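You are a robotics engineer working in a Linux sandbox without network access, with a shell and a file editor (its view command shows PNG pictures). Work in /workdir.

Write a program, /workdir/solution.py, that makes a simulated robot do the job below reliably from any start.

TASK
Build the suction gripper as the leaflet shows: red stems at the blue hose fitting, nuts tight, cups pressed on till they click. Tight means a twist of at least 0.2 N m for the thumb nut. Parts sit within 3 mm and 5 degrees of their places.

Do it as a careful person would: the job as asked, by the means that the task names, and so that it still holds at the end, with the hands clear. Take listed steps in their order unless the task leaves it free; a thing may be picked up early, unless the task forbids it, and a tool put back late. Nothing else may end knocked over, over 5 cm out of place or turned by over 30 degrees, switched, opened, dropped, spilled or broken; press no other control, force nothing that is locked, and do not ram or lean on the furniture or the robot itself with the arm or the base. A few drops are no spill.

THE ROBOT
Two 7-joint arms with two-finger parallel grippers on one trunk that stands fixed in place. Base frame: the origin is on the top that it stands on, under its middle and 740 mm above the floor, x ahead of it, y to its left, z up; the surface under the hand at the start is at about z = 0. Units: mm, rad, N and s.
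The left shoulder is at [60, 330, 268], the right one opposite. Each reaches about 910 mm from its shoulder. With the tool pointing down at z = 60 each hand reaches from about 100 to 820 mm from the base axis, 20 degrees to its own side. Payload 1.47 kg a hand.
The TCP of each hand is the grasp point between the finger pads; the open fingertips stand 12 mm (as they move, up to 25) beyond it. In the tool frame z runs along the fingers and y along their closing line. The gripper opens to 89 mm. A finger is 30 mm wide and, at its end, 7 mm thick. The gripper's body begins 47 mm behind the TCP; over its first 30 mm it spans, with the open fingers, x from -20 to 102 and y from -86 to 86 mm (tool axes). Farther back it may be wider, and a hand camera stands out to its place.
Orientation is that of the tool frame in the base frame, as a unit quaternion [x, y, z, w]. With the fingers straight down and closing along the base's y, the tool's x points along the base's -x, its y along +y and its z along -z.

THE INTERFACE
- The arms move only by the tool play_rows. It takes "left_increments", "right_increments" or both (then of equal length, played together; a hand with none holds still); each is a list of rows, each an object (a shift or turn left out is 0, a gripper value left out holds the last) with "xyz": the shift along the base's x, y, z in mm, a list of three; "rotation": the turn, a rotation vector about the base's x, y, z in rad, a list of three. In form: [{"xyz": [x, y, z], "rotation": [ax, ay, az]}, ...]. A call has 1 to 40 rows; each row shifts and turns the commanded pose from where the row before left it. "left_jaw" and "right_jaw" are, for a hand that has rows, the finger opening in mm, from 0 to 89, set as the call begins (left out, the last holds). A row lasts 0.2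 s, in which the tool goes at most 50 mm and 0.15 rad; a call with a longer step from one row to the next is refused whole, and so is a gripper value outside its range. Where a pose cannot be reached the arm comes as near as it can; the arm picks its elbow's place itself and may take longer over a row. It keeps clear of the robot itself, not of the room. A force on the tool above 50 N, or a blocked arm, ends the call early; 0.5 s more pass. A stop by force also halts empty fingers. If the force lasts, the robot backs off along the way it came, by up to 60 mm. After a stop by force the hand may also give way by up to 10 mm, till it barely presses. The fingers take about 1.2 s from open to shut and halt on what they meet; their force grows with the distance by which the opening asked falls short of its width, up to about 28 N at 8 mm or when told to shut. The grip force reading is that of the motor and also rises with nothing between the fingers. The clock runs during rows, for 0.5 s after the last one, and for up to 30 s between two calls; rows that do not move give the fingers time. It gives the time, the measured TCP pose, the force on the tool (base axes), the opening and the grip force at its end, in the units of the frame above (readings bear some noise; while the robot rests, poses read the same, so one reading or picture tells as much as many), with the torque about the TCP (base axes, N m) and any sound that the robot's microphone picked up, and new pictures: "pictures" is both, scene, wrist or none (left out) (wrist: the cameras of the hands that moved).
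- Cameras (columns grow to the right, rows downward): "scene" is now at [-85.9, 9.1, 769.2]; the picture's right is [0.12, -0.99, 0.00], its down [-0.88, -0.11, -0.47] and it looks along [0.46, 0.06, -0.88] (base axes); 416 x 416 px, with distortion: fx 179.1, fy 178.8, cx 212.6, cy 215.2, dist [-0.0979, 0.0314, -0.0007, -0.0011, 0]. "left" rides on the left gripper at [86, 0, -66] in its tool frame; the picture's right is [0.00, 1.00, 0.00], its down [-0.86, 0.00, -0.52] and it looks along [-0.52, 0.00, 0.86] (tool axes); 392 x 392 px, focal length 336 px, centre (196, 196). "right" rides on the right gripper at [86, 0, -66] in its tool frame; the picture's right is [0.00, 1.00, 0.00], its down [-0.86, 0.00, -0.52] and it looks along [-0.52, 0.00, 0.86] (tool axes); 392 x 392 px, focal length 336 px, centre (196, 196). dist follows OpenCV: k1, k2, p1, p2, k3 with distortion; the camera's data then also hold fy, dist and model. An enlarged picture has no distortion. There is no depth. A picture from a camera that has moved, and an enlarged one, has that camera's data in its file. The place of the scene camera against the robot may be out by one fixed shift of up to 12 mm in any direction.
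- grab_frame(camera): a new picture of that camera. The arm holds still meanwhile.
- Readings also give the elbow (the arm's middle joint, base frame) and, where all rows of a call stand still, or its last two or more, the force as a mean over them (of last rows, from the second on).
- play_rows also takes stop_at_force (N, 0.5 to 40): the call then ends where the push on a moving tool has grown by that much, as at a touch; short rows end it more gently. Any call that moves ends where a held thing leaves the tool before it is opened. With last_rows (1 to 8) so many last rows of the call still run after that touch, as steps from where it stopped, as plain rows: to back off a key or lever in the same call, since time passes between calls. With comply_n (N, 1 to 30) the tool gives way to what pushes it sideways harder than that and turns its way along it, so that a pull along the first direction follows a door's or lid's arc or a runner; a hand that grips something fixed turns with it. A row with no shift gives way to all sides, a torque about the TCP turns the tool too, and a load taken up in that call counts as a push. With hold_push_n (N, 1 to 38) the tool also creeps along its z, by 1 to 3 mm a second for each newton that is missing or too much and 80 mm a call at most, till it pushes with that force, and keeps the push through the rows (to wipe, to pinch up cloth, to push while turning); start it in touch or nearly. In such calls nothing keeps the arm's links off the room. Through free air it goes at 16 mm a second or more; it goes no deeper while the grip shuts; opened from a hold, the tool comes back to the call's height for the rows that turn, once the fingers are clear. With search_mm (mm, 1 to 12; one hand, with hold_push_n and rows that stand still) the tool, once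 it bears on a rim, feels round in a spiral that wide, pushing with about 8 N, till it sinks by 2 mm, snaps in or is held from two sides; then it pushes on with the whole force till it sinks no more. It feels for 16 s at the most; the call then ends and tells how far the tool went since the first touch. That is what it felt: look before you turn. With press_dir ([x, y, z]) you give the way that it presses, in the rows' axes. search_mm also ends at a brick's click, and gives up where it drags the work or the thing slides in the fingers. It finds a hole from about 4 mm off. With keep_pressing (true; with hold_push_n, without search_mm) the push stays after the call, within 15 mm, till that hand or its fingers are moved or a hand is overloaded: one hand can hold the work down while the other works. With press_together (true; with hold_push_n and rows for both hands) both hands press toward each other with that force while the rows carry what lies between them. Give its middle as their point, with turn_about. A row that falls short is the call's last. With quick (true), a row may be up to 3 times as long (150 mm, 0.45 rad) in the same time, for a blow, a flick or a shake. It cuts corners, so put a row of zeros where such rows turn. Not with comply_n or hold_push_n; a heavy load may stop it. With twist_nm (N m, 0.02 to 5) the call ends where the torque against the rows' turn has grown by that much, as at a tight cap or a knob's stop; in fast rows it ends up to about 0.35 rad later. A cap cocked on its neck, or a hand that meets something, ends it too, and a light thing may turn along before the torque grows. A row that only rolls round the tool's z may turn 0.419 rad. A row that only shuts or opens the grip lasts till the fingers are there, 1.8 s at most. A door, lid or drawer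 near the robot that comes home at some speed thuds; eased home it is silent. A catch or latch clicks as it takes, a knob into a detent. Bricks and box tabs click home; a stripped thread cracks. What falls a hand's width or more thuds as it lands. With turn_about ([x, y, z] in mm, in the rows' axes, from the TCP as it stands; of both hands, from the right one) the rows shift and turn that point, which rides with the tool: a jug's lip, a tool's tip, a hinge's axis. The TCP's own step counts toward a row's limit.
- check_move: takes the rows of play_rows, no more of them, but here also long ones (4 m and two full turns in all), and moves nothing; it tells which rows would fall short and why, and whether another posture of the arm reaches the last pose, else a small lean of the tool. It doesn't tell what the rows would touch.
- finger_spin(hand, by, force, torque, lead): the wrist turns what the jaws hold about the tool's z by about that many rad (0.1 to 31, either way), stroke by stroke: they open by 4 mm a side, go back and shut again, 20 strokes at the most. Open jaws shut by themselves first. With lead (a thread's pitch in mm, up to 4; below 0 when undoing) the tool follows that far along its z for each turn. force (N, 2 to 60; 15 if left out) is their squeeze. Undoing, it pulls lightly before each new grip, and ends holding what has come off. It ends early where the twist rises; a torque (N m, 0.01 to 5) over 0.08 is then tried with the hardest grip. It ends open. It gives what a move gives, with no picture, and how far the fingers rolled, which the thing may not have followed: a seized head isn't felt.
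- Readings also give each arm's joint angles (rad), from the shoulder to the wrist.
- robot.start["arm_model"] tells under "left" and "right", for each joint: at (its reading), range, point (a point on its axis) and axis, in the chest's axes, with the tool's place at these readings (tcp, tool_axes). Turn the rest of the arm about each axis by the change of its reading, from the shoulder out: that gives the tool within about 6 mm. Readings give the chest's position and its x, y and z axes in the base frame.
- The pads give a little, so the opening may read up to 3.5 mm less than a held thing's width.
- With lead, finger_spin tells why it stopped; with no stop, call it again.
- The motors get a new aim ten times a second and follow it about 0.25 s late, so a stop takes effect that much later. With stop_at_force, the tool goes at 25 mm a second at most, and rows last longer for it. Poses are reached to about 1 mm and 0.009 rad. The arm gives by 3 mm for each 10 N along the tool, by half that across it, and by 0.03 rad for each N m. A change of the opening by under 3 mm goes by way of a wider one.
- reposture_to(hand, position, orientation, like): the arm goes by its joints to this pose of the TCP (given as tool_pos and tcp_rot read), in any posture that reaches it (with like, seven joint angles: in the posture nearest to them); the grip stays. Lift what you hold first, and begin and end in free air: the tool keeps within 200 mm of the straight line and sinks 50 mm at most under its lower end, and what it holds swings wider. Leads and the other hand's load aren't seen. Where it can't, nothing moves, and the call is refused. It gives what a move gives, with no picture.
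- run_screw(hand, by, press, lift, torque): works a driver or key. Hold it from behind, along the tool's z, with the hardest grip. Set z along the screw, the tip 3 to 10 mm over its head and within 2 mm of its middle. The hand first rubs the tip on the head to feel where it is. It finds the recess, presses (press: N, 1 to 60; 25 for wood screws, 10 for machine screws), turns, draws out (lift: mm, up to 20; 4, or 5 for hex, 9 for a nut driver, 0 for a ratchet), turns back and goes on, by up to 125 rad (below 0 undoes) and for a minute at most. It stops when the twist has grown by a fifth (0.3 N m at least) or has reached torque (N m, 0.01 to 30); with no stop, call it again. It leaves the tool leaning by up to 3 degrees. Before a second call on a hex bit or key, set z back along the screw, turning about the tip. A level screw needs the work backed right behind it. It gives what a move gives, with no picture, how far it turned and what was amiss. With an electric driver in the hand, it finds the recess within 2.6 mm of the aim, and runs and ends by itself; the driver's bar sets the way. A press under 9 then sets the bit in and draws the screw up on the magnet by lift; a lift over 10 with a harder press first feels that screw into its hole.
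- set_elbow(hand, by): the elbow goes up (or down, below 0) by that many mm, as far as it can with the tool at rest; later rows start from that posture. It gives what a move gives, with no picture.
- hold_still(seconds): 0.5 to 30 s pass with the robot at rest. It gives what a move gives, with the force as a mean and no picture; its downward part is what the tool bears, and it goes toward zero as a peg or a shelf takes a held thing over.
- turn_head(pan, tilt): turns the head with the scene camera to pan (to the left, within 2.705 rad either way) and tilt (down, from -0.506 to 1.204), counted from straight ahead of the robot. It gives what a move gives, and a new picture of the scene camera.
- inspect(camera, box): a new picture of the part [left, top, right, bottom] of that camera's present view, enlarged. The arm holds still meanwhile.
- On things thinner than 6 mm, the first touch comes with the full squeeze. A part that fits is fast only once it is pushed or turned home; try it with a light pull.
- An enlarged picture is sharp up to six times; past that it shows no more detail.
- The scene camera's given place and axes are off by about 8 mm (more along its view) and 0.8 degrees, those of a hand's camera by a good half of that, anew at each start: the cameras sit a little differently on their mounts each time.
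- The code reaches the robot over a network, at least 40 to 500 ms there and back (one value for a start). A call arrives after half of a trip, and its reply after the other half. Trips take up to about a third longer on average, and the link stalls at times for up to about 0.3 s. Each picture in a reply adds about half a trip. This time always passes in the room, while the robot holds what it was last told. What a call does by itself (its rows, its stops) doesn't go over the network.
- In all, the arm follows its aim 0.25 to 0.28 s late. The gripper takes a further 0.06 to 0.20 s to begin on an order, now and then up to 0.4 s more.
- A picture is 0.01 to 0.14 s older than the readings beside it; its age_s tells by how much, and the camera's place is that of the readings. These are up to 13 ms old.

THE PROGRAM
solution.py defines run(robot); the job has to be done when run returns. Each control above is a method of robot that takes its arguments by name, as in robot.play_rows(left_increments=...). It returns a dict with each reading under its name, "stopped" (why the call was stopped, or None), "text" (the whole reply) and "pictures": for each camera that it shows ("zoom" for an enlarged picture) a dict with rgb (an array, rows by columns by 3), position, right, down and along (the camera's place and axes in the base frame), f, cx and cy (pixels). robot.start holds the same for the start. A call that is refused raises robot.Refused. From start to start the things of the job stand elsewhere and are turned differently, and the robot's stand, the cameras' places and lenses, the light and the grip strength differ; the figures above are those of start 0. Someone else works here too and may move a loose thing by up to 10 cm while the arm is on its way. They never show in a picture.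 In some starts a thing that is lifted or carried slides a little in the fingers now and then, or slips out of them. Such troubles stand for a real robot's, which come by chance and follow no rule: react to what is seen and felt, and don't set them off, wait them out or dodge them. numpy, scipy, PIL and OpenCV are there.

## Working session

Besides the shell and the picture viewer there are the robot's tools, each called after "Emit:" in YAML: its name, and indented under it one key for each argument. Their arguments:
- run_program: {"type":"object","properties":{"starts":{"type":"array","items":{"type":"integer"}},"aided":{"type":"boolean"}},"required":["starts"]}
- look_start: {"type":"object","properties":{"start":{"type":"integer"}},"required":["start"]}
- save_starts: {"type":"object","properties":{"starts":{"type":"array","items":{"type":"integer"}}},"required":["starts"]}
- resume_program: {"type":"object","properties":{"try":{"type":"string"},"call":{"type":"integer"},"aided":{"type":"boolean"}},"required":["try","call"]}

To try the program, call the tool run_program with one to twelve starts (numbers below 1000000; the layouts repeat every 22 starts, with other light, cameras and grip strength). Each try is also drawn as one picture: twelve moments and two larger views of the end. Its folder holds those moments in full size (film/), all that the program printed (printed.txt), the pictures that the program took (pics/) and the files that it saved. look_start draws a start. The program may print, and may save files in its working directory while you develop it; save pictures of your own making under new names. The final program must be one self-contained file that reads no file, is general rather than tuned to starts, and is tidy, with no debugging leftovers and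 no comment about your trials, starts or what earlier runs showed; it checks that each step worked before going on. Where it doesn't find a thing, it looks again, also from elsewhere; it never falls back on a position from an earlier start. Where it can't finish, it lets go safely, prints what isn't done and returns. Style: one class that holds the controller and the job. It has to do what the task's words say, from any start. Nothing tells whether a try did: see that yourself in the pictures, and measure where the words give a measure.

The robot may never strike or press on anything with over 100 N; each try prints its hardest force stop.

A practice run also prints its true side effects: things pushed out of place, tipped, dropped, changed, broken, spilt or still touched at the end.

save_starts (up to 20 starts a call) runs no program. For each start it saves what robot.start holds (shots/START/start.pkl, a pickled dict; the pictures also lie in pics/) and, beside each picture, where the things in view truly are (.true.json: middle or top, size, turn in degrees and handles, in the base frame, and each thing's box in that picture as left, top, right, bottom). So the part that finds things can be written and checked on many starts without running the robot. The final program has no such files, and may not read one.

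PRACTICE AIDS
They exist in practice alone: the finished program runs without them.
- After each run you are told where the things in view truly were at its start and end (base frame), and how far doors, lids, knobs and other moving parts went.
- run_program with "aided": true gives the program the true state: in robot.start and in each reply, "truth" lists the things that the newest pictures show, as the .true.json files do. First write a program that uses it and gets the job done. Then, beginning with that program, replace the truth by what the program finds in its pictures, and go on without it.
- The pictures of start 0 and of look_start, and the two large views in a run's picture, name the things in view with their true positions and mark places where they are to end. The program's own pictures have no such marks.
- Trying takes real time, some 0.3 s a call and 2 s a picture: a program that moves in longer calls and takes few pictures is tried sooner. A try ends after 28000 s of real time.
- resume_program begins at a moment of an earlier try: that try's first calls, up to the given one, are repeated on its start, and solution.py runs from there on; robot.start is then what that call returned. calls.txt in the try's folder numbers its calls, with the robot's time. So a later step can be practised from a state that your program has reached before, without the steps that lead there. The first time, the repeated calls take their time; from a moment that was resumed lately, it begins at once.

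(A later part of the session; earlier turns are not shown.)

View /workdir/runs/011_start0/film.png

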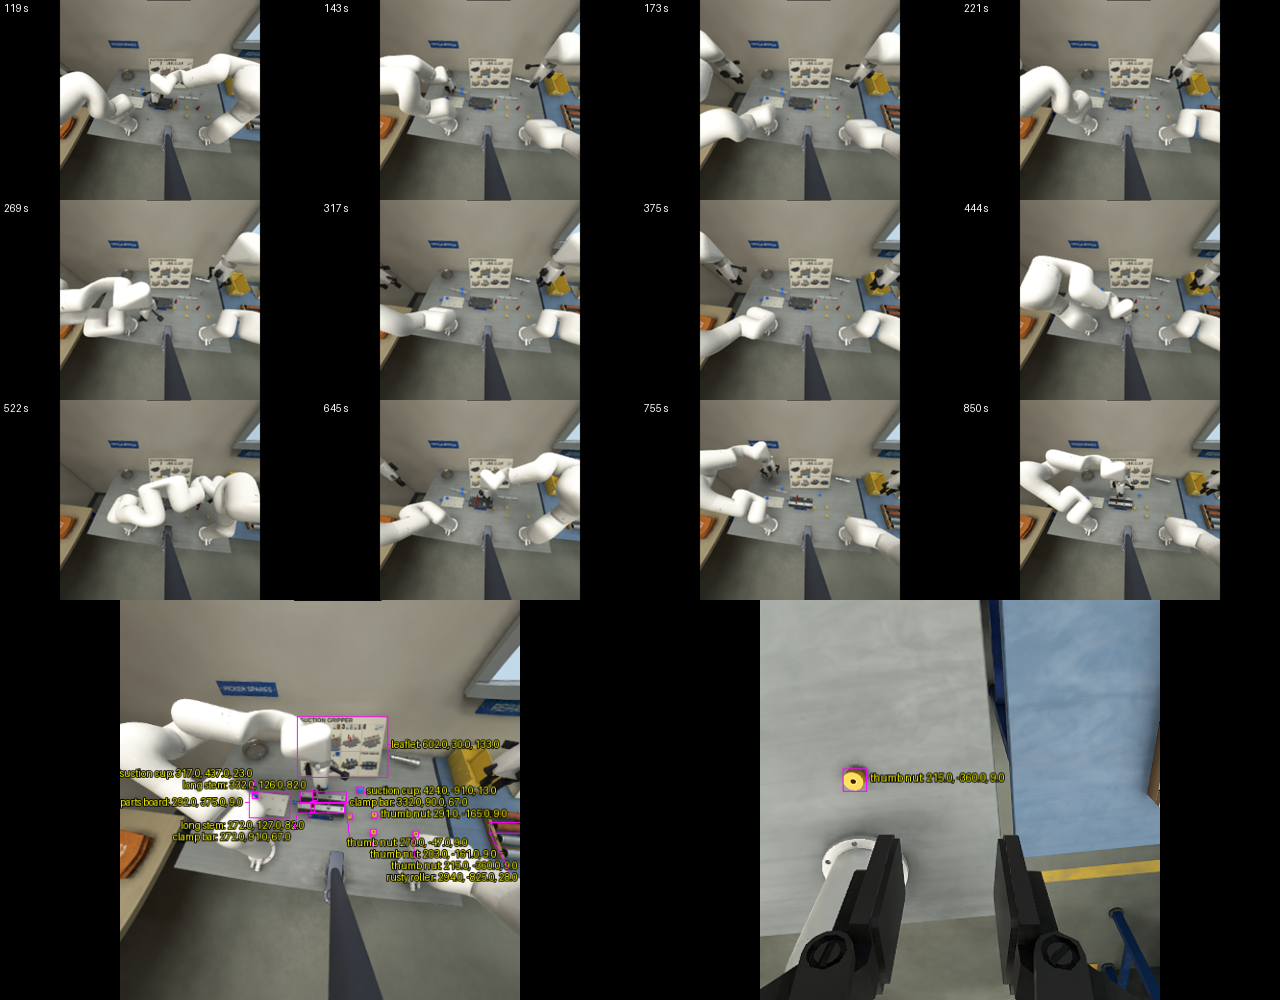

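```bash
cd /workdir && ls . src runs && wc -l src/*.py && cat src/a_head.py src/b_geom.py
```

```text
.:
M.pkl
ba0.py
build.py
ed.py
lib.py
m2.py
meas.py
mk.py
mont.py
pics
pv.py
runs
shots
solution.py
src
start0
t_bar.py
t_board.py
t_cal.py
t_col.py
t_cup.py
t_det.py
t_fil.py
t_fit.py
t_loc.py
t_man.py
t_plan.py
t_v.py
v
x_a.py
x_b.py
x_blob.py
x_dev.py
x_survey.py
x_touch.py
xlib.py

runs:
002_start0
003_start0
004_start0
005_start0
006_start0
007_start16
007_start3
007_start4
007_start9
008_start0
009_start0
010_start0
011_start0

src:
a_head.py
b_geom.py
c_manifold.py
c_manifold0.py
d_parts.py
e_detect.py
f_room.py
g_core.py
h_track.py
i_handle.py
j_job.py
   67 src/a_head.py
   88 src/b_geom.py
   67 src/c_manifold.py
   61 src/c_manifold0.py
  329 src/d_parts.py
  127 src/e_detect.py
  202 src/f_room.py
  281 src/g_core.py
  151 src/h_track.py
  197 src/i_handle.py
   78 src/j_job.py
 1648 total
"""Builds the suction gripper of the leaflet: filters, stems, clamp bars, thumb nuts, cups.

Lengths are in mm, angles in rad, forces in N; places are in the robot's base frame.
"""
from functools import lru_cache
from types import SimpleNamespace as Record

import cv2
import numpy as np
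from scipy import ndimage
from scipy.optimize import least_squares
from scipy.spatial import cKDTree
from scipy.spatial.transform import Rotation

UP = np.array([0.0, 0.0, 1.0])

# ---------------------------------------------------------------------------- the robot
SHOULDER = {"left": np.array([60.0, 330.0, 268.0]), "right": np.array([60.0, -330.0, 268.0])}
OTHER = {"left": "right", "right": "left"}
TOOL_DOWN = np.diag([-1.0, 1.0, -1.0])
CAMERA_AT = np.array([86.0, 0.0, -66.0])
CAMERA_AXES = np.array([[0.0, 1.0, 0.0], [-0.8559, 0.0, -0.5172], [-0.5172, 0.0, 0.8559]]).T
CAMERA_F, CAMERA_PX = 336.4, 392

# ---------------------------------------------------------------------------- the kit
# The manifold's x runs towards the hose fitting. Heights on the manifold count from the top of its plate.
PLATE_Z, PLATE_HALF = 48.0, (110.0, 50.0)
PORT_X, STUD_X, ROW_Y, PORT_RIM, PORT_DEPTH = 36.0, 95.0, 30.0, 7.35, 7.0
SPACER, STUD, BARB = 14.0, 36.0, 9.0
CORNERS = ((1, 1), (1, -1), (-1, 1), (-1, -1))
LEAFLET_HALF, LEAFLET_DEPTH, LEAFLET_Z = 210.0, 96.5, 265.0
SLAB_Z, CHAMFER = 10.0, 1.5


def turned_kind(count, hue, tilts, grip, profile):
    """hue: see colour_of, None for grey. tilts: how it can rest on the bench, in degrees from upright.

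    grip: the heights between which the pads hold it. profile: (height, radius) from the foot up.
    """
    radius = max(r for z, r in profile if z >= grip[0])
    return Record(count=count, hue=hue, tilts=np.radians(tilts), grip=grip, width=2 * radius, profile=profile, half=None)


def slab_kind(count, half, holes):
    """A flat grey piece with holes (x, radius) along its middle."""
    return Record(count=count, hue=None, tilts=np.zeros(1), grip=(1.5, SLAB_Z), width=2 * half[1],
                  profile=((0, half[1]), (SLAB_Z, half[1])), half=half, holes=holes)


def stem_profile(height):
    return ((0, 12), (14, 12), (14.01, 6.5), (height - 10.5, 6.5), (height - 9, 5), (height - 8.99, 3.6),
            (height - 5, 3.6), (height - 4.8, 4), (height - 3.5, 4), (height, 2.8))


KINDS = {
    "filter": turned_kind(4, 1.0, (0, 90), (9, 18), ((0, 5), (1, 5.95), (17, 5.95), (18, 5))),
    "red stem": turned_kind(2, 0.5, (0, 98), (18, 44), stem_profile(67)),
    "grey stem": turned_kind(2, None, (0, 104), (18, 38), stem_profile(49)),
    "bar": slab_kind(2, (108.0, 13.0), ((PORT_X, 7.0), (-PORT_X, 7.0), (STUD_X, 3.5), (-STUD_X, 3.5))),
    "nut": turned_kind(4, 1.22, (0, 90, 180), (6, 18),
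                       ((0, 7.5), (6, 7.5), (6.01, 12.4), (7, 12.9), (17, 12.9), (18, 12.3))),
    "cup": turned_kind(4, -1.97, (0, 59.2, 86.7, 180), (11, 26),
                       ((0, 9), (8.5, 9), (8.51, 11), (11.7, 16), (12.3, 16), (15.1, 11.5), (18, 16), (18.6, 16),
                        (21.8, 11.5), (25.4, 16.8), (26, 16.8))),
    "board": slab_kind(0, (110.0, 60.0), ()),
}
KIT = [kind for kind in KINDS if KINDS[kind].count]


# ---------------------------------------------------------------------------- geometry
def unit(v):
    return v / np.maximum(np.linalg.norm(v, axis=-1, keepdims=True), 1e-12)


def wrap(angle):
    return (angle + np.pi) % (2 * np.pi) - np.pi


def turn(rotation_vector):
    return Rotation.from_rotvec(rotation_vector).as_matrix()


def rotvec(matrix):
    return Rotation.from_matrix(matrix).as_rotvec()


def heading(v):
    return np.arctan2(v[1], v[0])


def level(yaw):
    return np.array([np.cos(yaw), np.sin(yaw), 0.0])


def tool_axes(yaw, pitch=0.0):
    """Fingers down, the camera looking along `yaw`; `pitch` swings the fingertips towards the camera's side."""
    return turn(UP * yaw) @ turn([0.0, pitch, 0.0]) @ TOOL_DOWN


def on_floor_plan(pose, x, y, z):
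    """Points given in the frame of a flat thing at pose (x, y, yaw)."""
    c, s = np.cos(pose[2]), np.sin(pose[2])
    return np.stack(np.broadcast_arrays(pose[0] + c * x - s * y, pose[1] + s * x + c * y, z), -1).astype(float)


def project(view, points):
    q = (points - view.at) @ view.axes
    return view.centre + view.f * q[..., :2] / np.maximum(q[..., 2:], 1.0)


def rays(view, pixels):
    q = (np.asarray(pixels, float) - view.centre) / view.f
    return unit(q @ view.axes[:, :2].T + view.axes[:, 2])


def on_plane(view, pixels, z):
    d = rays(view, pixels)
    return view.at + d * (z - view.at[2]) / np.minimum(d[..., 2:], -1e-3)


def in_picture(view, pixels, margin=1.0):
    return np.all((pixels >= margin) & (pixels <= np.array(view.rgb.shape[1::-1]) - 1 - margin), -1)


def sample(image, pixels):
    """Bilinear samples of an image at an array (rows, columns, 2) of pixel places."""
    return cv2.remap(image, pixels.astype(np.float32), None, cv2.INTER_LINEAR, borderMode=cv2.BORDER_REPLICATE)


def make_view(picture, at=None, axes=None):
    """A picture without distortion, with its camera's place and axes."""
    rgb = picture["rgb"].astype(np.float32)
    f, centre = float(picture["f"]), np.array([picture["cx"], picture["cy"]]) - 0.5
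    if picture.get("dist") is not None:
        lens = np.array([[f, 0, centre[0]], [0, picture.get("fy", f), centre[1]], [0, 0, 1]])
        ideal = np.array([[f, 0, centre[0]], [0, f, centre[1]], [0, 0, 1]])
        rgb = cv2.undistort(rgb, lens, np.array(picture["dist"], float), None, ideal)
    if at is None:
        at = np.array(picture["position"], float)
        axes = Rotation.from_matrix(np.array([picture[k] for k in ("right", "down", "along")]).T).as_matrix()
    return Record(rgb=rgb, at=at, axes=axes, f=f, centre=centre, cache={})


def log_grey(view):
    if "grey" not in view.cache:
        view.cache["grey"] = np.log(view.rgb.mean(2) + 8.0)
    return view.cache["grey"]


def top_view(view, image, pose, half_x, half_y, z, step):
    """The image resampled on the level plane at z round pose (x, y, yaw); returns it with each sample's place."""
    x, y = np.meshgrid(np.arange(-half_x, half_x + 1e-6, step), np.arange(-half_y, half_y + 1e-6, step))
    places = on_floor_plan(pose, x, y, z)
    pixels = project(view, places)
    return sample(image, pixels), places, in_picture(view, pixels)
```

```bash
cd /workdir && cat src/f_room.py src/g_core.py
```

```text
# ---------------------------------------------------------------------------- room for the hand
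# A tool pose is (x, y, z, yaw, pitch), see tool_axes. Obstacles are clouds of points.
def axes_of(pose):
    return tool_axes(pose[3], pose[4])


def backed_off(pose, distance):
    return np.r_[pose[:3] - distance * axes_of(pose)[:, 2], pose[3:]]


def fingertip(width):
    """How far the fingertips stand beyond the TCP at this opening."""
    return np.sqrt(55.0 ** 2 - (width / 2 - 9.0) ** 2) - 29.7


def hand_boxes(shut, opened):
    """The hand as boxes (low and high corners, tool frame, y >= 0) while it moves between two openings."""
    inner, outer, tip = shut / 2, opened / 2, fingertip(min(max(shut, 18.0), opened))
    return np.array([[[-15.4, inner, -15], [15.4, outer + 7.5, tip]],
                     [[-10, inner, -20], [10, outer + 14.5, tip - 11]],
                     [[-16, inner - 2, -47], [16, outer + 20, -10]],
                     [[-8, 0, -47], [8, outer + 36, -25]],
                     [[-8, 0, -75], [8, min(outer + 53, 87), -38]],
                     [[-29, 0, -85], [29, 55, -44]],
                     [[-40, 0, -175], [40, 56, -85]],
                     [[-59, 0, -123], [-30, 20, -80]],
                     [[70, 0, -103], [110, 17, -57]],
                     [[30, 0, -130], [85, 10, -80]],
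                     [[-52, 0, -300], [52, 52, -175]]], float)


def box_corners(boxes):
    return np.array([[b[i, 0], s * b[1, 1], b[k, 2]] for b in boxes for i in (0, 1) for s in (-1, 1) for k in (0, 1)])


def gaps(boxes, pose, points):
    """For each box of the hand, its distance to the nearest point."""
    q = (points - pose[:3]) @ axes_of(pose)
    q[:, 1] = np.abs(q[:, 1])
    q = q[(np.abs(q[:, 0]) < 170) & (q[:, 1] < 150) & (q[:, 2] < 130) & (q[:, 2] > -360)]
    if not len(q):
        return np.full(len(boxes), 60.0)
    outside = np.maximum(boxes[:, None, 0] - q, q - boxes[:, None, 1])
    return (np.linalg.norm(np.maximum(outside, 0), axis=2) + np.minimum(outside.max(2), 0)).min(1)


def lowest(boxes, pose):
    return pose[2] + (box_corners(boxes) @ axes_of(pose)[2]).min()


def block_points(pose, half_x, half_y, heights, spacing, x=0.0, y=0.0):
    """The top of a block at the last height, and its outline at the others."""
    gx, gy = np.meshgrid(np.linspace(-half_x, half_x, int(2 * half_x / spacing) + 2),
                         np.linspace(-half_y, half_y, int(2 * half_y / spacing) + 2))
    rim = (np.abs(gx) == half_x) | (np.abs(gy) == half_y)
    layers = [on_floor_plan(pose, x + gx[rim], y + gy[rim], z) for z in heights[:-1]]
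    return np.vstack(layers + [on_floor_plan(pose, x + gx.ravel(), y + gy.ravel(), heights[-1])])


def tube_points(start, end, radius, spacing):
    start, end = np.asarray(start, float), np.asarray(end, float)
    across = cross_axes(unit(end - start))
    angles = np.linspace(0, 2 * np.pi, max(8, int(2 * np.pi * radius / spacing)), endpoint=False)
    ring = radius * np.c_[np.cos(angles), np.sin(angles)] @ across
    line = np.linspace(start, end, int(np.linalg.norm(end - start) / spacing) + 2)
    return np.vstack([(line[:, None] + ring).reshape(-1, 3), end + ring / 2, end])


def cross_axes(axis):
    first = unit(np.cross(axis, UP if abs(axis[2]) < 0.9 else [1.0, 0.0, 0.0]))
    return np.array([first, np.cross(axis, first)])


def fixed_points(manifold, leaflet):
    """The manifold, the leaflet with the wall behind it, and the robot's own feet and mast."""
    clouds = [block_points(manifold, *PLATE_HALF, (27, 38, PLATE_Z), 7), block_points(manifold, 60, 60, (8, 12), 8),
              tube_points(*on_floor_plan(manifold, np.array([110, 144]), 0, 38), 10, 6)]
    for i, j in CORNERS:
        foot = on_floor_plan(manifold, i * STUD_X, j * ROW_Y, PLATE_Z)
        clouds += [tube_points(foot, foot + UP * SPACER, 6.5, 5), tube_points(foot, foot + UP * STUD, 3, 5)]
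    x, y = [g.ravel() for g in np.meshgrid(np.linspace(-1, 1, 41), np.linspace(-1, 1, 31))]
    clouds.append(on_floor_plan(leaflet, (1 + x) * LEAFLET_DEPTH, y * LEAFLET_HALF, (1 - np.abs(x)) * LEAFLET_Z))
    back = on_floor_plan(leaflet, 2 * LEAFLET_DEPTH, 0, 0)
    square = manifold[2] + np.pi / 2 * np.sign(np.sin(leaflet[2] - manifold[2]))
    y, z = [g.ravel() for g in np.meshgrid(np.arange(-900, 901, 25), np.arange(0, 751, 25))]
    clouds.append(on_floor_plan((*back[:2], square), 0, y, z))
    for shoulder in SHOULDER.values():
        foot = shoulder * [1, 1, 0]
        clouds += [tube_points(foot, foot + UP * 10, 66, 9), tube_points(foot, foot + UP * 330, 56, 14)]
    clouds += [tube_points([0, 0, 0], [0, 0, 12], 48, 9), tube_points([-10, 0, 0], [-10, 0, 760], 36, 14)]
    return np.vstack(clouds)


def wrist_place(hand, pose):
    along = axes_of(pose)[:, 2]
    out = pose[:3] - 247 * along - SHOULDER[hand]
    return SHOULDER[hand] + out - 76 * unit(out - (out @ along) * along)


def wrist_roll(hand, pose):
    """How far the last joint is from the middle of its range, with the elbow straight up."""
    return wrap(pose[3] - heading(pose[:3] - 150 * axes_of(pose)[:, 2] - SHOULDER[hand]) + np.pi)


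def strain(hand, pose):
    """0 for an easy pose of the arm, 1 at the edge of what it can do."""
    out = wrist_place(hand, pose) - SHOULDER[hand]
    span = np.linalg.norm(out)
    ends = pose[:3] + np.array([[0, 0, -200], [110, 0, -80]]) @ axes_of(pose).T
    body, camera = np.linalg.norm((ends - SHOULDER[OTHER[hand]])[:, :2], axis=1)
    return max(0.0, (span - 560) / 72, (260 - span) / 115, (150 - np.hypot(*out[:2])) / 90,
               (abs(wrist_roll(hand, pose)) - 2.1) / 0.7, (260 - body) / 65, (200 - camera) / 65)


def eased(start, end, step):
    """Poses from start to end, slow at both ends, no more than `step` mm or 0.14 rad apart."""
    span = max(np.linalg.norm(end[:3] - start[:3]) / step, np.linalg.norm(end[3:] - start[3:]) / 0.14)
    if span < 0.4:
        return [end]
    count = int(np.ceil(span + 1.2))
    speed = np.minimum(1.0, 0.4 + 0.6 * np.minimum(np.arange(count), np.arange(count)[::-1]))
    return list(start + np.outer(np.cumsum(speed) / speed.sum(), end - start))


# ---------------------------------------------------------------------------- ways to hold a part
CLEARANCE = np.array([1.5, 1.5, 3, 3, 4, 4, 5, 5, 5, 5, 8])
YAWS = np.arange(24) * np.pi / 12


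def room_at(boxes, pose, points, way):
    """What is left over the needed clearance, at a pose and on the way out of it."""
    points = points[np.linalg.norm(points - pose[:3], axis=1) < 400]
    room = lowest(boxes[2:], pose) - 4
    for distance in (0, 12, 28, 50):
        if room < 0:
            break
        room = min(room, (gaps(boxes, np.r_[pose[:3] + distance * way, pose[3:]], points) - CLEARANCE).min())
    return room


def grips_on(part, pitches):
    """(cost, tool pose) of the ways in which the pads can close on the part without touching what it lies on."""
    spec, axis = KINDS[part.kind], part.axes[:, 2]
    (low, high), tip = spec.grip, fingertip(spec.width)
    zone = part.at + np.outer(np.linspace(low, high, 13) - height_of(part.kind) / 2, axis)
    floor = max(0.0, part.at[2] - hang(part.kind, part.axes))
    level_part = np.sin(tilt_of(part)) < 0.12
    if spec.half or not level_part:
        yaws = heading(part.axes[:, 0] if spec.half else axis) + np.array([0, np.pi])
    else:
        yaws = YAWS
    own, shut = part_points(part), hand_boxes(spec.width + 4, spec.width + 4)
    for yaw in yaws:
        for pitch in pitches:
            axes = tool_axes(yaw, pitch)
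            for offset in (0, 5, -5, 9, -9) if level_part else (0, 4, -4, 8, -8, 12, -12, 16, -16):
                pose = np.r_[zone[6] - axes @ [offset, 0, tip - max((high - low) / 2, 6 * (pitch != 0))], yaw, pitch]
                pose = backed_off(pose, max(0.0, floor + 1.5 - lowest(shut[:1], pose)) / np.cos(pitch))
                local = (zone - pose[:3]) @ axes
                covered = np.mean((np.abs(local[:, 0]) < 14) & (local[:, 2] < tip - 2) & (local[:, 2] > -12)) * (high - low)
                if covered > 3.5 and (level_part and pitch == 0 or gaps(shut, pose, own).min() > 0.5):
                    yield 0.06 * abs(offset) + abs(pitch) + 0.2 * max(0.0, min(high - low - 2.5, 11) - covered), pose


def ways_down(held):
    """(cost, pitch, height of the TCP) for setting a held part down, the more upright the better."""
    spec = KINDS[held.kind]
    boxes = hand_boxes(spec.width, spec.width + 14)
    ways = []
    for pitch in np.arange(-0.6, 1.06, 0.05).round(2):
        pose = np.array([0, 0, 0, 0, pitch])
        part = carried(held, pose[:3], axes_of(pose))
        height = hang(part.kind, part.axes) - part.at[2]
        drop = max(0.0, 1.2 - height - lowest(boxes[:2], pose), 5 - height - lowest(boxes[2:], pose))
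        tilts = spec.tilts
        rest = tilts[np.argmin(np.abs(tilts - tilt_of(part)) - 0.1 * (tilts == 0))]
        amiss = abs(rest - tilt_of(part))
        if drop < 8 and amiss < 0.3:
            ways.append((work_left(rest) + 8 * amiss + 0.35 * drop + 0.5 * abs(pitch) + 6 * max(0, -0.45 - pitch, pitch - 0.9),
                         pitch, height + drop))
    return sorted(ways)


def work_left(tilt):
    return np.interp(tilt, (0, 0.15, 0.5, 1.6, 3.2), (0, 0, 7, 9, 18))


def seats_on(manifold):
    """The parts in their places, in the leaflet's order; `entry` is how far above its place a part first meets another."""
    def seat(kind, x, y, foot, entry):
        part = make_part(kind, on_floor_plan(manifold, x, y, PLATE_Z + foot + height_of(kind) / 2), turn(UP * manifold[2]))
        part.entry = entry
        return part

    stems = {1: "red stem", -1: "grey stem"}
    seats = [seat("filter", i * PORT_X, j * ROW_Y, -PORT_DEPTH, PORT_DEPTH) for i, j in CORNERS]
    seats += [seat(stems[i], i * PORT_X, j * ROW_Y, 0, height_of("filter") - PORT_DEPTH) for i, j in CORNERS]
    seats += [seat("bar", 0, j * ROW_Y, SPACER, height_of("red stem") - SPACER) for j in (1, -1)]
    seats += [seat("nut", i * STUD_X, j * ROW_Y, SPACER + SLAB_Z, STUD - SPACER - SLAB_Z) for i, j in CORNERS]
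    return seats + [seat("cup", i * PORT_X, j * ROW_Y, height_of(stems[i]) - BARB, BARB) for i, j in CORNERS[::-1]]


class Builder:
    def __init__(self, robot):
        self.robot = robot
        self.readings = dict(robot.start)
        self.aim = {hand: self.measured(hand) for hand in SHOULDER}
        self.mount = {hand: (CAMERA_AT, CAMERA_AXES) for hand in SHOULDER}
        self.pairs = {hand: [] for hand in SHOULDER}
        self.held = {hand: None for hand in SHOULDER}
        self.scene_shift = np.zeros(3)
        self.manifold = self.leaflet = self.fixed = self.board = None
        self.loose, self.fitted, self.cluttered, self.failed_grips = [], {}, [], []
        self.lost_at = None

    # ------------------------------------------------------------------------ readings and rows
    def call(self, control, **arguments):
        reply = getattr(self.robot, control)(**arguments)
        self.readings.update(reply)
        return reply

    def measured(self, hand):
        return (np.array(self.readings[hand + "_tool_pos"], float),
                Rotation.from_quat(self.readings[hand + "_tcp_rot"]).as_matrix())

    def width(self, hand):
        return self.readings[hand + "_grip_width"]

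    def pose(self, hand):
        """The aim as a tool pose, its yaw counted on from the last joint's reading."""
        at, axes = self.aim[hand]
        yaw = heading(axes[:, 1]) - np.pi / 2
        pose = np.r_[at, yaw, np.arctan2(-axes[:, 2] @ level(yaw), -axes[2, 2])]
        joint = self.readings[hand + "_joint angles"][6] * (1 if hand == "left" else -1)
        nominal = heading(at - SHOULDER[hand]) - np.pi + joint
        pose[3] = nominal + wrap(yaw - nominal)
        return pose

    def play(self, hand, steps, jaw=None, **options):
        """Plays (shift, turn) steps as the rows of one call. Returns why it stopped early, or None."""
        at, axes = self.aim[hand]
        rows, owed_shift, owed_spin = [], np.zeros(3), np.zeros(3)
        for shift, spin in steps:
            owed_shift, owed_spin = owed_shift + shift, owed_spin + spin
            shift, spin = np.round(owed_shift, 1), np.round(owed_spin, 3)
            at, axes, owed_shift, owed_spin = at + shift, turn(spin) @ axes, owed_shift - shift, owed_spin - spin
            rows.append({"xyz": shift.tolist(), "rotation": spin.tolist()})
        if jaw is not None:
            options[hand + "_jaw"] = float(np.clip(jaw, 0, 89))
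        stopped = self.call("play_rows", **{hand + "_increments": rows}, **options)["stopped"]
        now, now_axes = self.measured(hand)
        pushing = "hold_push_n" in options
        if not (stopped or pushing) and (np.linalg.norm(now - at) > 12 or np.linalg.norm(rotvec(now_axes @ axes.T)) > 0.08):
            stopped = "fell short"
        self.aim[hand] = (now, now_axes) if stopped or pushing else (at, axes)
        return stopped

    def steps_to(self, hand, poses):
        frames = [self.aim[hand]] + [(pose[:3], axes_of(pose)) for pose in poses]
        return [(b[0] - a[0], rotvec(b[1] @ a[1].T)) for a, b in zip(frames, frames[1:])]

    def follow(self, hand, poses, jaw=None, **options):
        for first in range(0, len(poses), 40):
            stopped = self.play(hand, self.steps_to(hand, poses[first:first + 40]), jaw, **options)
            if stopped:
                return stopped
        return None

    def shift(self, hand, by, step, jaw=None, spin=np.zeros(3), **options):
        """Moves straight on from the present aim, `step` mm a row."""
        count = int(np.clip(np.ceil(max(np.linalg.norm(by) / step, np.linalg.norm(spin) / 0.1)), 1, 40))
        return self.play(hand, [(np.asarray(by) / count, spin / count)] * count, jaw, **options)

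    def close_in(self, hand, goal, point, way, distances, **options):
        """Brings a point of the tool frame to its place at `goal` from the side `way`, righting the error as it comes."""
        axes = axes_of(goal)
        for distance in distances:
            at, now = self.measured(hand)
            spin = 0.7 * rotvec(axes @ now.T)
            by = goal[:3] + distance * way + axes @ point - (at + turn(spin) @ now @ point)
            stopped = self.shift(hand, by, max(np.linalg.norm(by) / 3, 1.5), spin=spin, **options)
            if stopped:
                return stopped
        return None

    def set_jaw(self, hand, jaw):
        self.shift(hand, np.zeros(3), 1, jaw)

    def glide(self, hand, goal, step=30.0, jaw=None, **options):
        start = self.pose(hand)
        goal = np.r_[goal[:3], start[3] + wrap(goal[3] - start[3]), goal[4]]
        return self.follow(hand, eased(start, goal, step), jaw, **options)

    def trust_readings(self, hand, share):
        """Draws the remembered aim towards the measured pose, so that the two don't drift apart."""
        (at, axes), (now, now_axes) = self.aim[hand], self.measured(hand)
        self.aim[hand] = (at + share * (now - at), turn(share * rotvec(now_axes @ axes.T)) @ axes)

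    # ------------------------------------------------------------------------ getting about
    def obstacles(self, hand, but=(), arm=True):
        other = OTHER[hand]
        at, axes = self.measured(other)
        elbow, wrist = np.array(self.readings[other + "_elbow"]), at - 247 * axes[:, 2]
        clouds = [self.fixed, tube_points(SHOULDER[other], elbow, 70, 25), tube_points(elbow, wrist, 65, 25),
                  tube_points(wrist, at, 75, 25), tube_points(at - 80 * axes[:, 2], at + axes @ [110, 0, -80], 30, 20)]
        clouds = clouds if arm else clouds[:1]
        if self.board is not None:
            clouds.append(part_points(self.board))
        parts = self.loose + list(self.fitted.values())
        return np.vstack(clouds + [part_points(p) for p in parts if not any(p is q for q in but)])

    def boxes(self, hand, jaw=None):
        width = self.width(hand)
        boxes = hand_boxes(*sorted((width, width if jaw is None else jaw)))
        if self.held[hand] is not None:
            points = part_points(self.held[hand])
            points[:, 1] = np.abs(points[:, 1])
            boxes = np.vstack([boxes, [[points.min(0) * [1, 0, 1], points.max(0)]]])
        return boxes

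    def route(self, hand, goal, jaw=None):
        """Rows up, across and down to the goal, as low as is safe, that keep the last joint within its range."""
        start, shoulder = self.pose(hand), SHOULDER[hand]
        bearing = [heading(pose[:3] - shoulder) for pose in (start, goal)]
        goal = goal.copy()
        goal[3] += 2 * np.pi * np.round((bearing[1] - np.pi + wrist_roll(hand, goal) - goal[3]) / (2 * np.pi))
        radius = [np.linalg.norm((pose[:3] - shoulder)[:2]) for pose in (start, goal)]
        boxes, points = self.boxes(hand, jaw), self.obstacles(hand)
        least = min(12.0, *[gaps(boxes, pose, points).min() - 1 for pose in (start, goal)])
        step = 45.0 if self.held[hand] is None else 32.0
        near = np.linalg.norm(goal[:2] - start[:2]) < 40
        floor = 0 if near else 85 - min(lowest(boxes, pose) - pose[2] for pose in (start, goal))
        best = None
        for height in (0, 150, 185, 225, 270, 330, 400):
            for bend in (0.0, 1.0):
                ends = [np.r_[p[:2], max(p[2], floor, height, min(start[2], goal[2])), p[3:]] for p in (start, goal)]
                length = np.hypot(radius[1] - radius[0], max(radius) * (bearing[1] - bearing[0]))
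                spin = np.linalg.norm(ends[1][3:] - ends[0][3:])
                span = 1.03 * max(np.hypot(length, ends[1][2] - ends[0][2]) / step, spin / 0.14)
                across = []
                for t, *_ in eased(np.zeros(5), np.eye(5)[0], 1 / max(span, 0.1)):
                    pose = ends[0] + t * (ends[1] - ends[0])
                    arc = shoulder + np.interp(t, (0, 1), radius) * level(np.interp(t, (0, 1), bearing))
                    pose[:2] += bend * (arc[:2] - pose[:2])
                    across.append(pose)
                path = [p for a, b in ((start, ends[0]), (ends[1], goal)) for p in
                        (across if a is ends[1] else []) + (eased(a, b, step) if abs(a[2] - b[2]) > 1 else [])]
                hardest = max(strain(hand, pose) for pose in path)
                if hardest > max(1.0, strain(hand, start) + 0.05, strain(hand, goal) + 0.05):
                    continue
                room = min(gaps(boxes, pose, points).min() for pose in path)
                if room >= least:
                    return path
                if room > 2 and (best is None or room > best[0]):
                    best = (room, path)

    def can_follow(self, hand, path):
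        path = path[::-1][::1 + len(path) // 30][::-1]
        rows = [{"xyz": shift.tolist(), "rotation": spin.tolist()} for shift, spin in self.steps_to(hand, path)]
        return hand + " hand would fall short" not in self.robot.check_move(**{hand + "_increments": rows})

    def travel(self, hand, goal, jaw=None, onward=()):
        """Goes to the goal if it can, and if it could go on from there to the poses `onward`."""
        self.make_room(OTHER[hand], goal)
        path = self.route(hand, goal, jaw)
        if not path or not self.can_follow(hand, [*path, *onward]) or self.follow(hand, path, jaw):
            return False
        self.trust_readings(hand, 0.5)
        return True

    def make_room(self, hand, goal):
        """Parks this hand away from the manifold and from where the other arm is going."""
        busy = np.vstack([np.linspace(SHOULDER[OTHER[hand]], goal[:3], 8)[:, :2], self.manifold[:2]])

        def distance(pose):
            arm = np.linspace(SHOULDER[hand], pose[:3], 4)[2:, :2]
            return min(np.linalg.norm(busy[:, None] - arm, axis=2).min(), 380.0)

        start = self.pose(hand)
        if distance(start) >= 330:
            return
        roll = np.clip(wrist_roll(hand, start), -2.0, 2.0)
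        spots = [np.r_[(SHOULDER[hand] + r * level(a))[:2], 320.0, a - np.pi + roll, 0.0]
                 for r in (300, 400) for a in np.arange(-1.8, 1.81, 0.15)]
        spots.sort(key=lambda pose: 0.1 * np.linalg.norm(pose[:2] - start[:2]) - distance(pose))
        points = self.obstacles(hand)
        for spot in spots:
            if distance(spot) < distance(start) + 25:
                return
            path = gaps(self.boxes(hand), spot, points).min() > 35 and self.route(hand, spot)
            if path and self.can_follow(hand, path):
                self.follow(hand, path)
                return

    # ------------------------------------------------------------------------ cameras
    def stated_tool(self, picture):
        view = make_view(picture)
        axes = view.axes @ CAMERA_AXES.T
        return view.at - axes @ CAMERA_AT, axes

    def hand_view(self, hand, picture):
        """The picture with its camera's true place: the stated one, tied to the readings and the measured mount."""
        at, axes = self.stated_tool(picture)
        pairs = self.pairs[hand]
        if pairs:
            tilt = turn(np.mean([rotvec(read[1] @ stated[1].T) for read, stated in pairs], 0))
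            at, axes = tilt @ at + np.mean([read[0] - tilt @ stated[0] for read, stated in pairs], 0), tilt @ axes
        view = make_view(picture, at + axes @ self.mount[hand][0], axes @ self.mount[hand][1])
        view.tool, view.width = (at, axes), self.width(hand)
        return view

    def picture(self, camera, eye=None, place=None, radius=None):
        """A new picture; with a place, enlarged to that radius round it as seen from `eye`."""
        if place is None:
            return self.call("grab_frame", camera=camera)["pictures"][camera]
        size = eye.rgb.shape[0]
        half = int(np.clip(eye.f * radius / np.linalg.norm(place - eye.at), size / 12, size / 2))
        u, v = np.clip(np.round(project(eye, place)), half, size - half).astype(int).tolist()
        return self.call("inspect", camera=camera, box=[u - half, v - half, u + half, v + half])["pictures"]["zoom"]

    def eye(self, hand, tool=None):
        at, axes = tool or self.measured(hand)
        return Record(at=at + axes @ self.mount[hand][0], axes=axes @ self.mount[hand][1], f=CAMERA_F,
                      centre=np.full(2, CAMERA_PX / 2 - 0.5), rgb=np.empty((CAMERA_PX, CAMERA_PX, 0)))

    def look(self, hand, place=None, radius=None):
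        return self.hand_view(hand, self.picture(hand, self.eye(hand), place, radius))

    def look_from_head(self, place=None, radius=None):
        view = make_view(self.picture("scene", self.head, place, radius))
        view.at = view.at + self.scene_shift
        return view

    # ------------------------------------------------------------------------ finding the work
    def find_bench(self):
        pan, tilt = self.readings["head pan, tilt"]
        picture = self.robot.start["pictures"]["scene"]
        for turned in (0.0, 0.3, -0.3, None):
            self.head = make_view(picture)
            self.manifold = find_manifold(self.head, np.array([330.0, 0.0]), 340)
            self.leaflet = None if self.manifold is None else find_leaflet(self.head, self.manifold)
            if self.leaflet is not None:
                self.fixed = fixed_points(self.manifold, self.leaflet)
                return
            if turned is None:
                raise RuntimeError("the manifold and its leaflet were not found")
            for hand, side in (("left", 1), ("right", -1)):
                self.glide(hand, self.pose(hand) + [-20, side * 40, 30, 0, 0])
            picture = self.call("turn_head", pan=pan + turned, tilt=tilt)["pictures"]["scene"]

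    def calibrate(self, hand):
        """Measures where the camera sits on the hand, and the manifold's pose, from views of the four ports."""
        manifold, shots = self.manifold, []
        way = -1 if wrist_roll(hand, self.pose(hand)) > 0 else 1
        plan = [(0, 0, 215, -2.0), (-60, 0, 165, -2.0), (60, 0, 165, -1.4), (0, 0, 100, -0.5), (-40, -40, 190, 0.6),
                (40, 0, 120, 1.6), (0, 0, 200, 1.0), (-50, 0, 140, 0.0), (50, 0, 140, -1.0)]
        for x, y, height, roll in plan:
            at = on_floor_plan(manifold, x, y, PLATE_Z + height)
            pose = np.r_[at, heading(at - SHOULDER[hand]) - np.pi + way * roll, 0.0]
            if strain(hand, pose) > 0.9 or not self.travel(hand, pose, 89):
                continue
            self.call("hold_still", seconds=0.5)
            picture = self.picture(hand, self.eye(hand), np.r_[manifold[:2], PLATE_Z], 75 if shots else 110)
            self.pairs[hand].append((self.measured(hand), self.stated_tool(picture)))
            view = self.hand_view(hand, picture)
            seen = find_ports(view, manifold)
            rims = {} if seen is None else {k: rim_centre(view, p) for k, p in enumerate(port_places(seen))}
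            rims = {k: unit((p - view.at) @ view.axes) for k, p in rims.items() if p is not None}
            if len(rims) >= 2:
                shots.append((picture, rims))
                manifold = seen
            if len(shots) >= 6:
                break
        if len(shots) < 4:
            raise RuntimeError(f"the {hand} camera could not be measured on the manifold")
        sightings = [(*self.hand_view(hand, picture).tool, k, ray) for picture, rims in shots for k, ray in rims.items()]
        self.mount[hand], manifold, error = solve_mount(sightings, manifold)
        if error > 0.6:
            raise RuntimeError(f"the views of the {hand} camera do not agree")
        self.manifold = manifold
```

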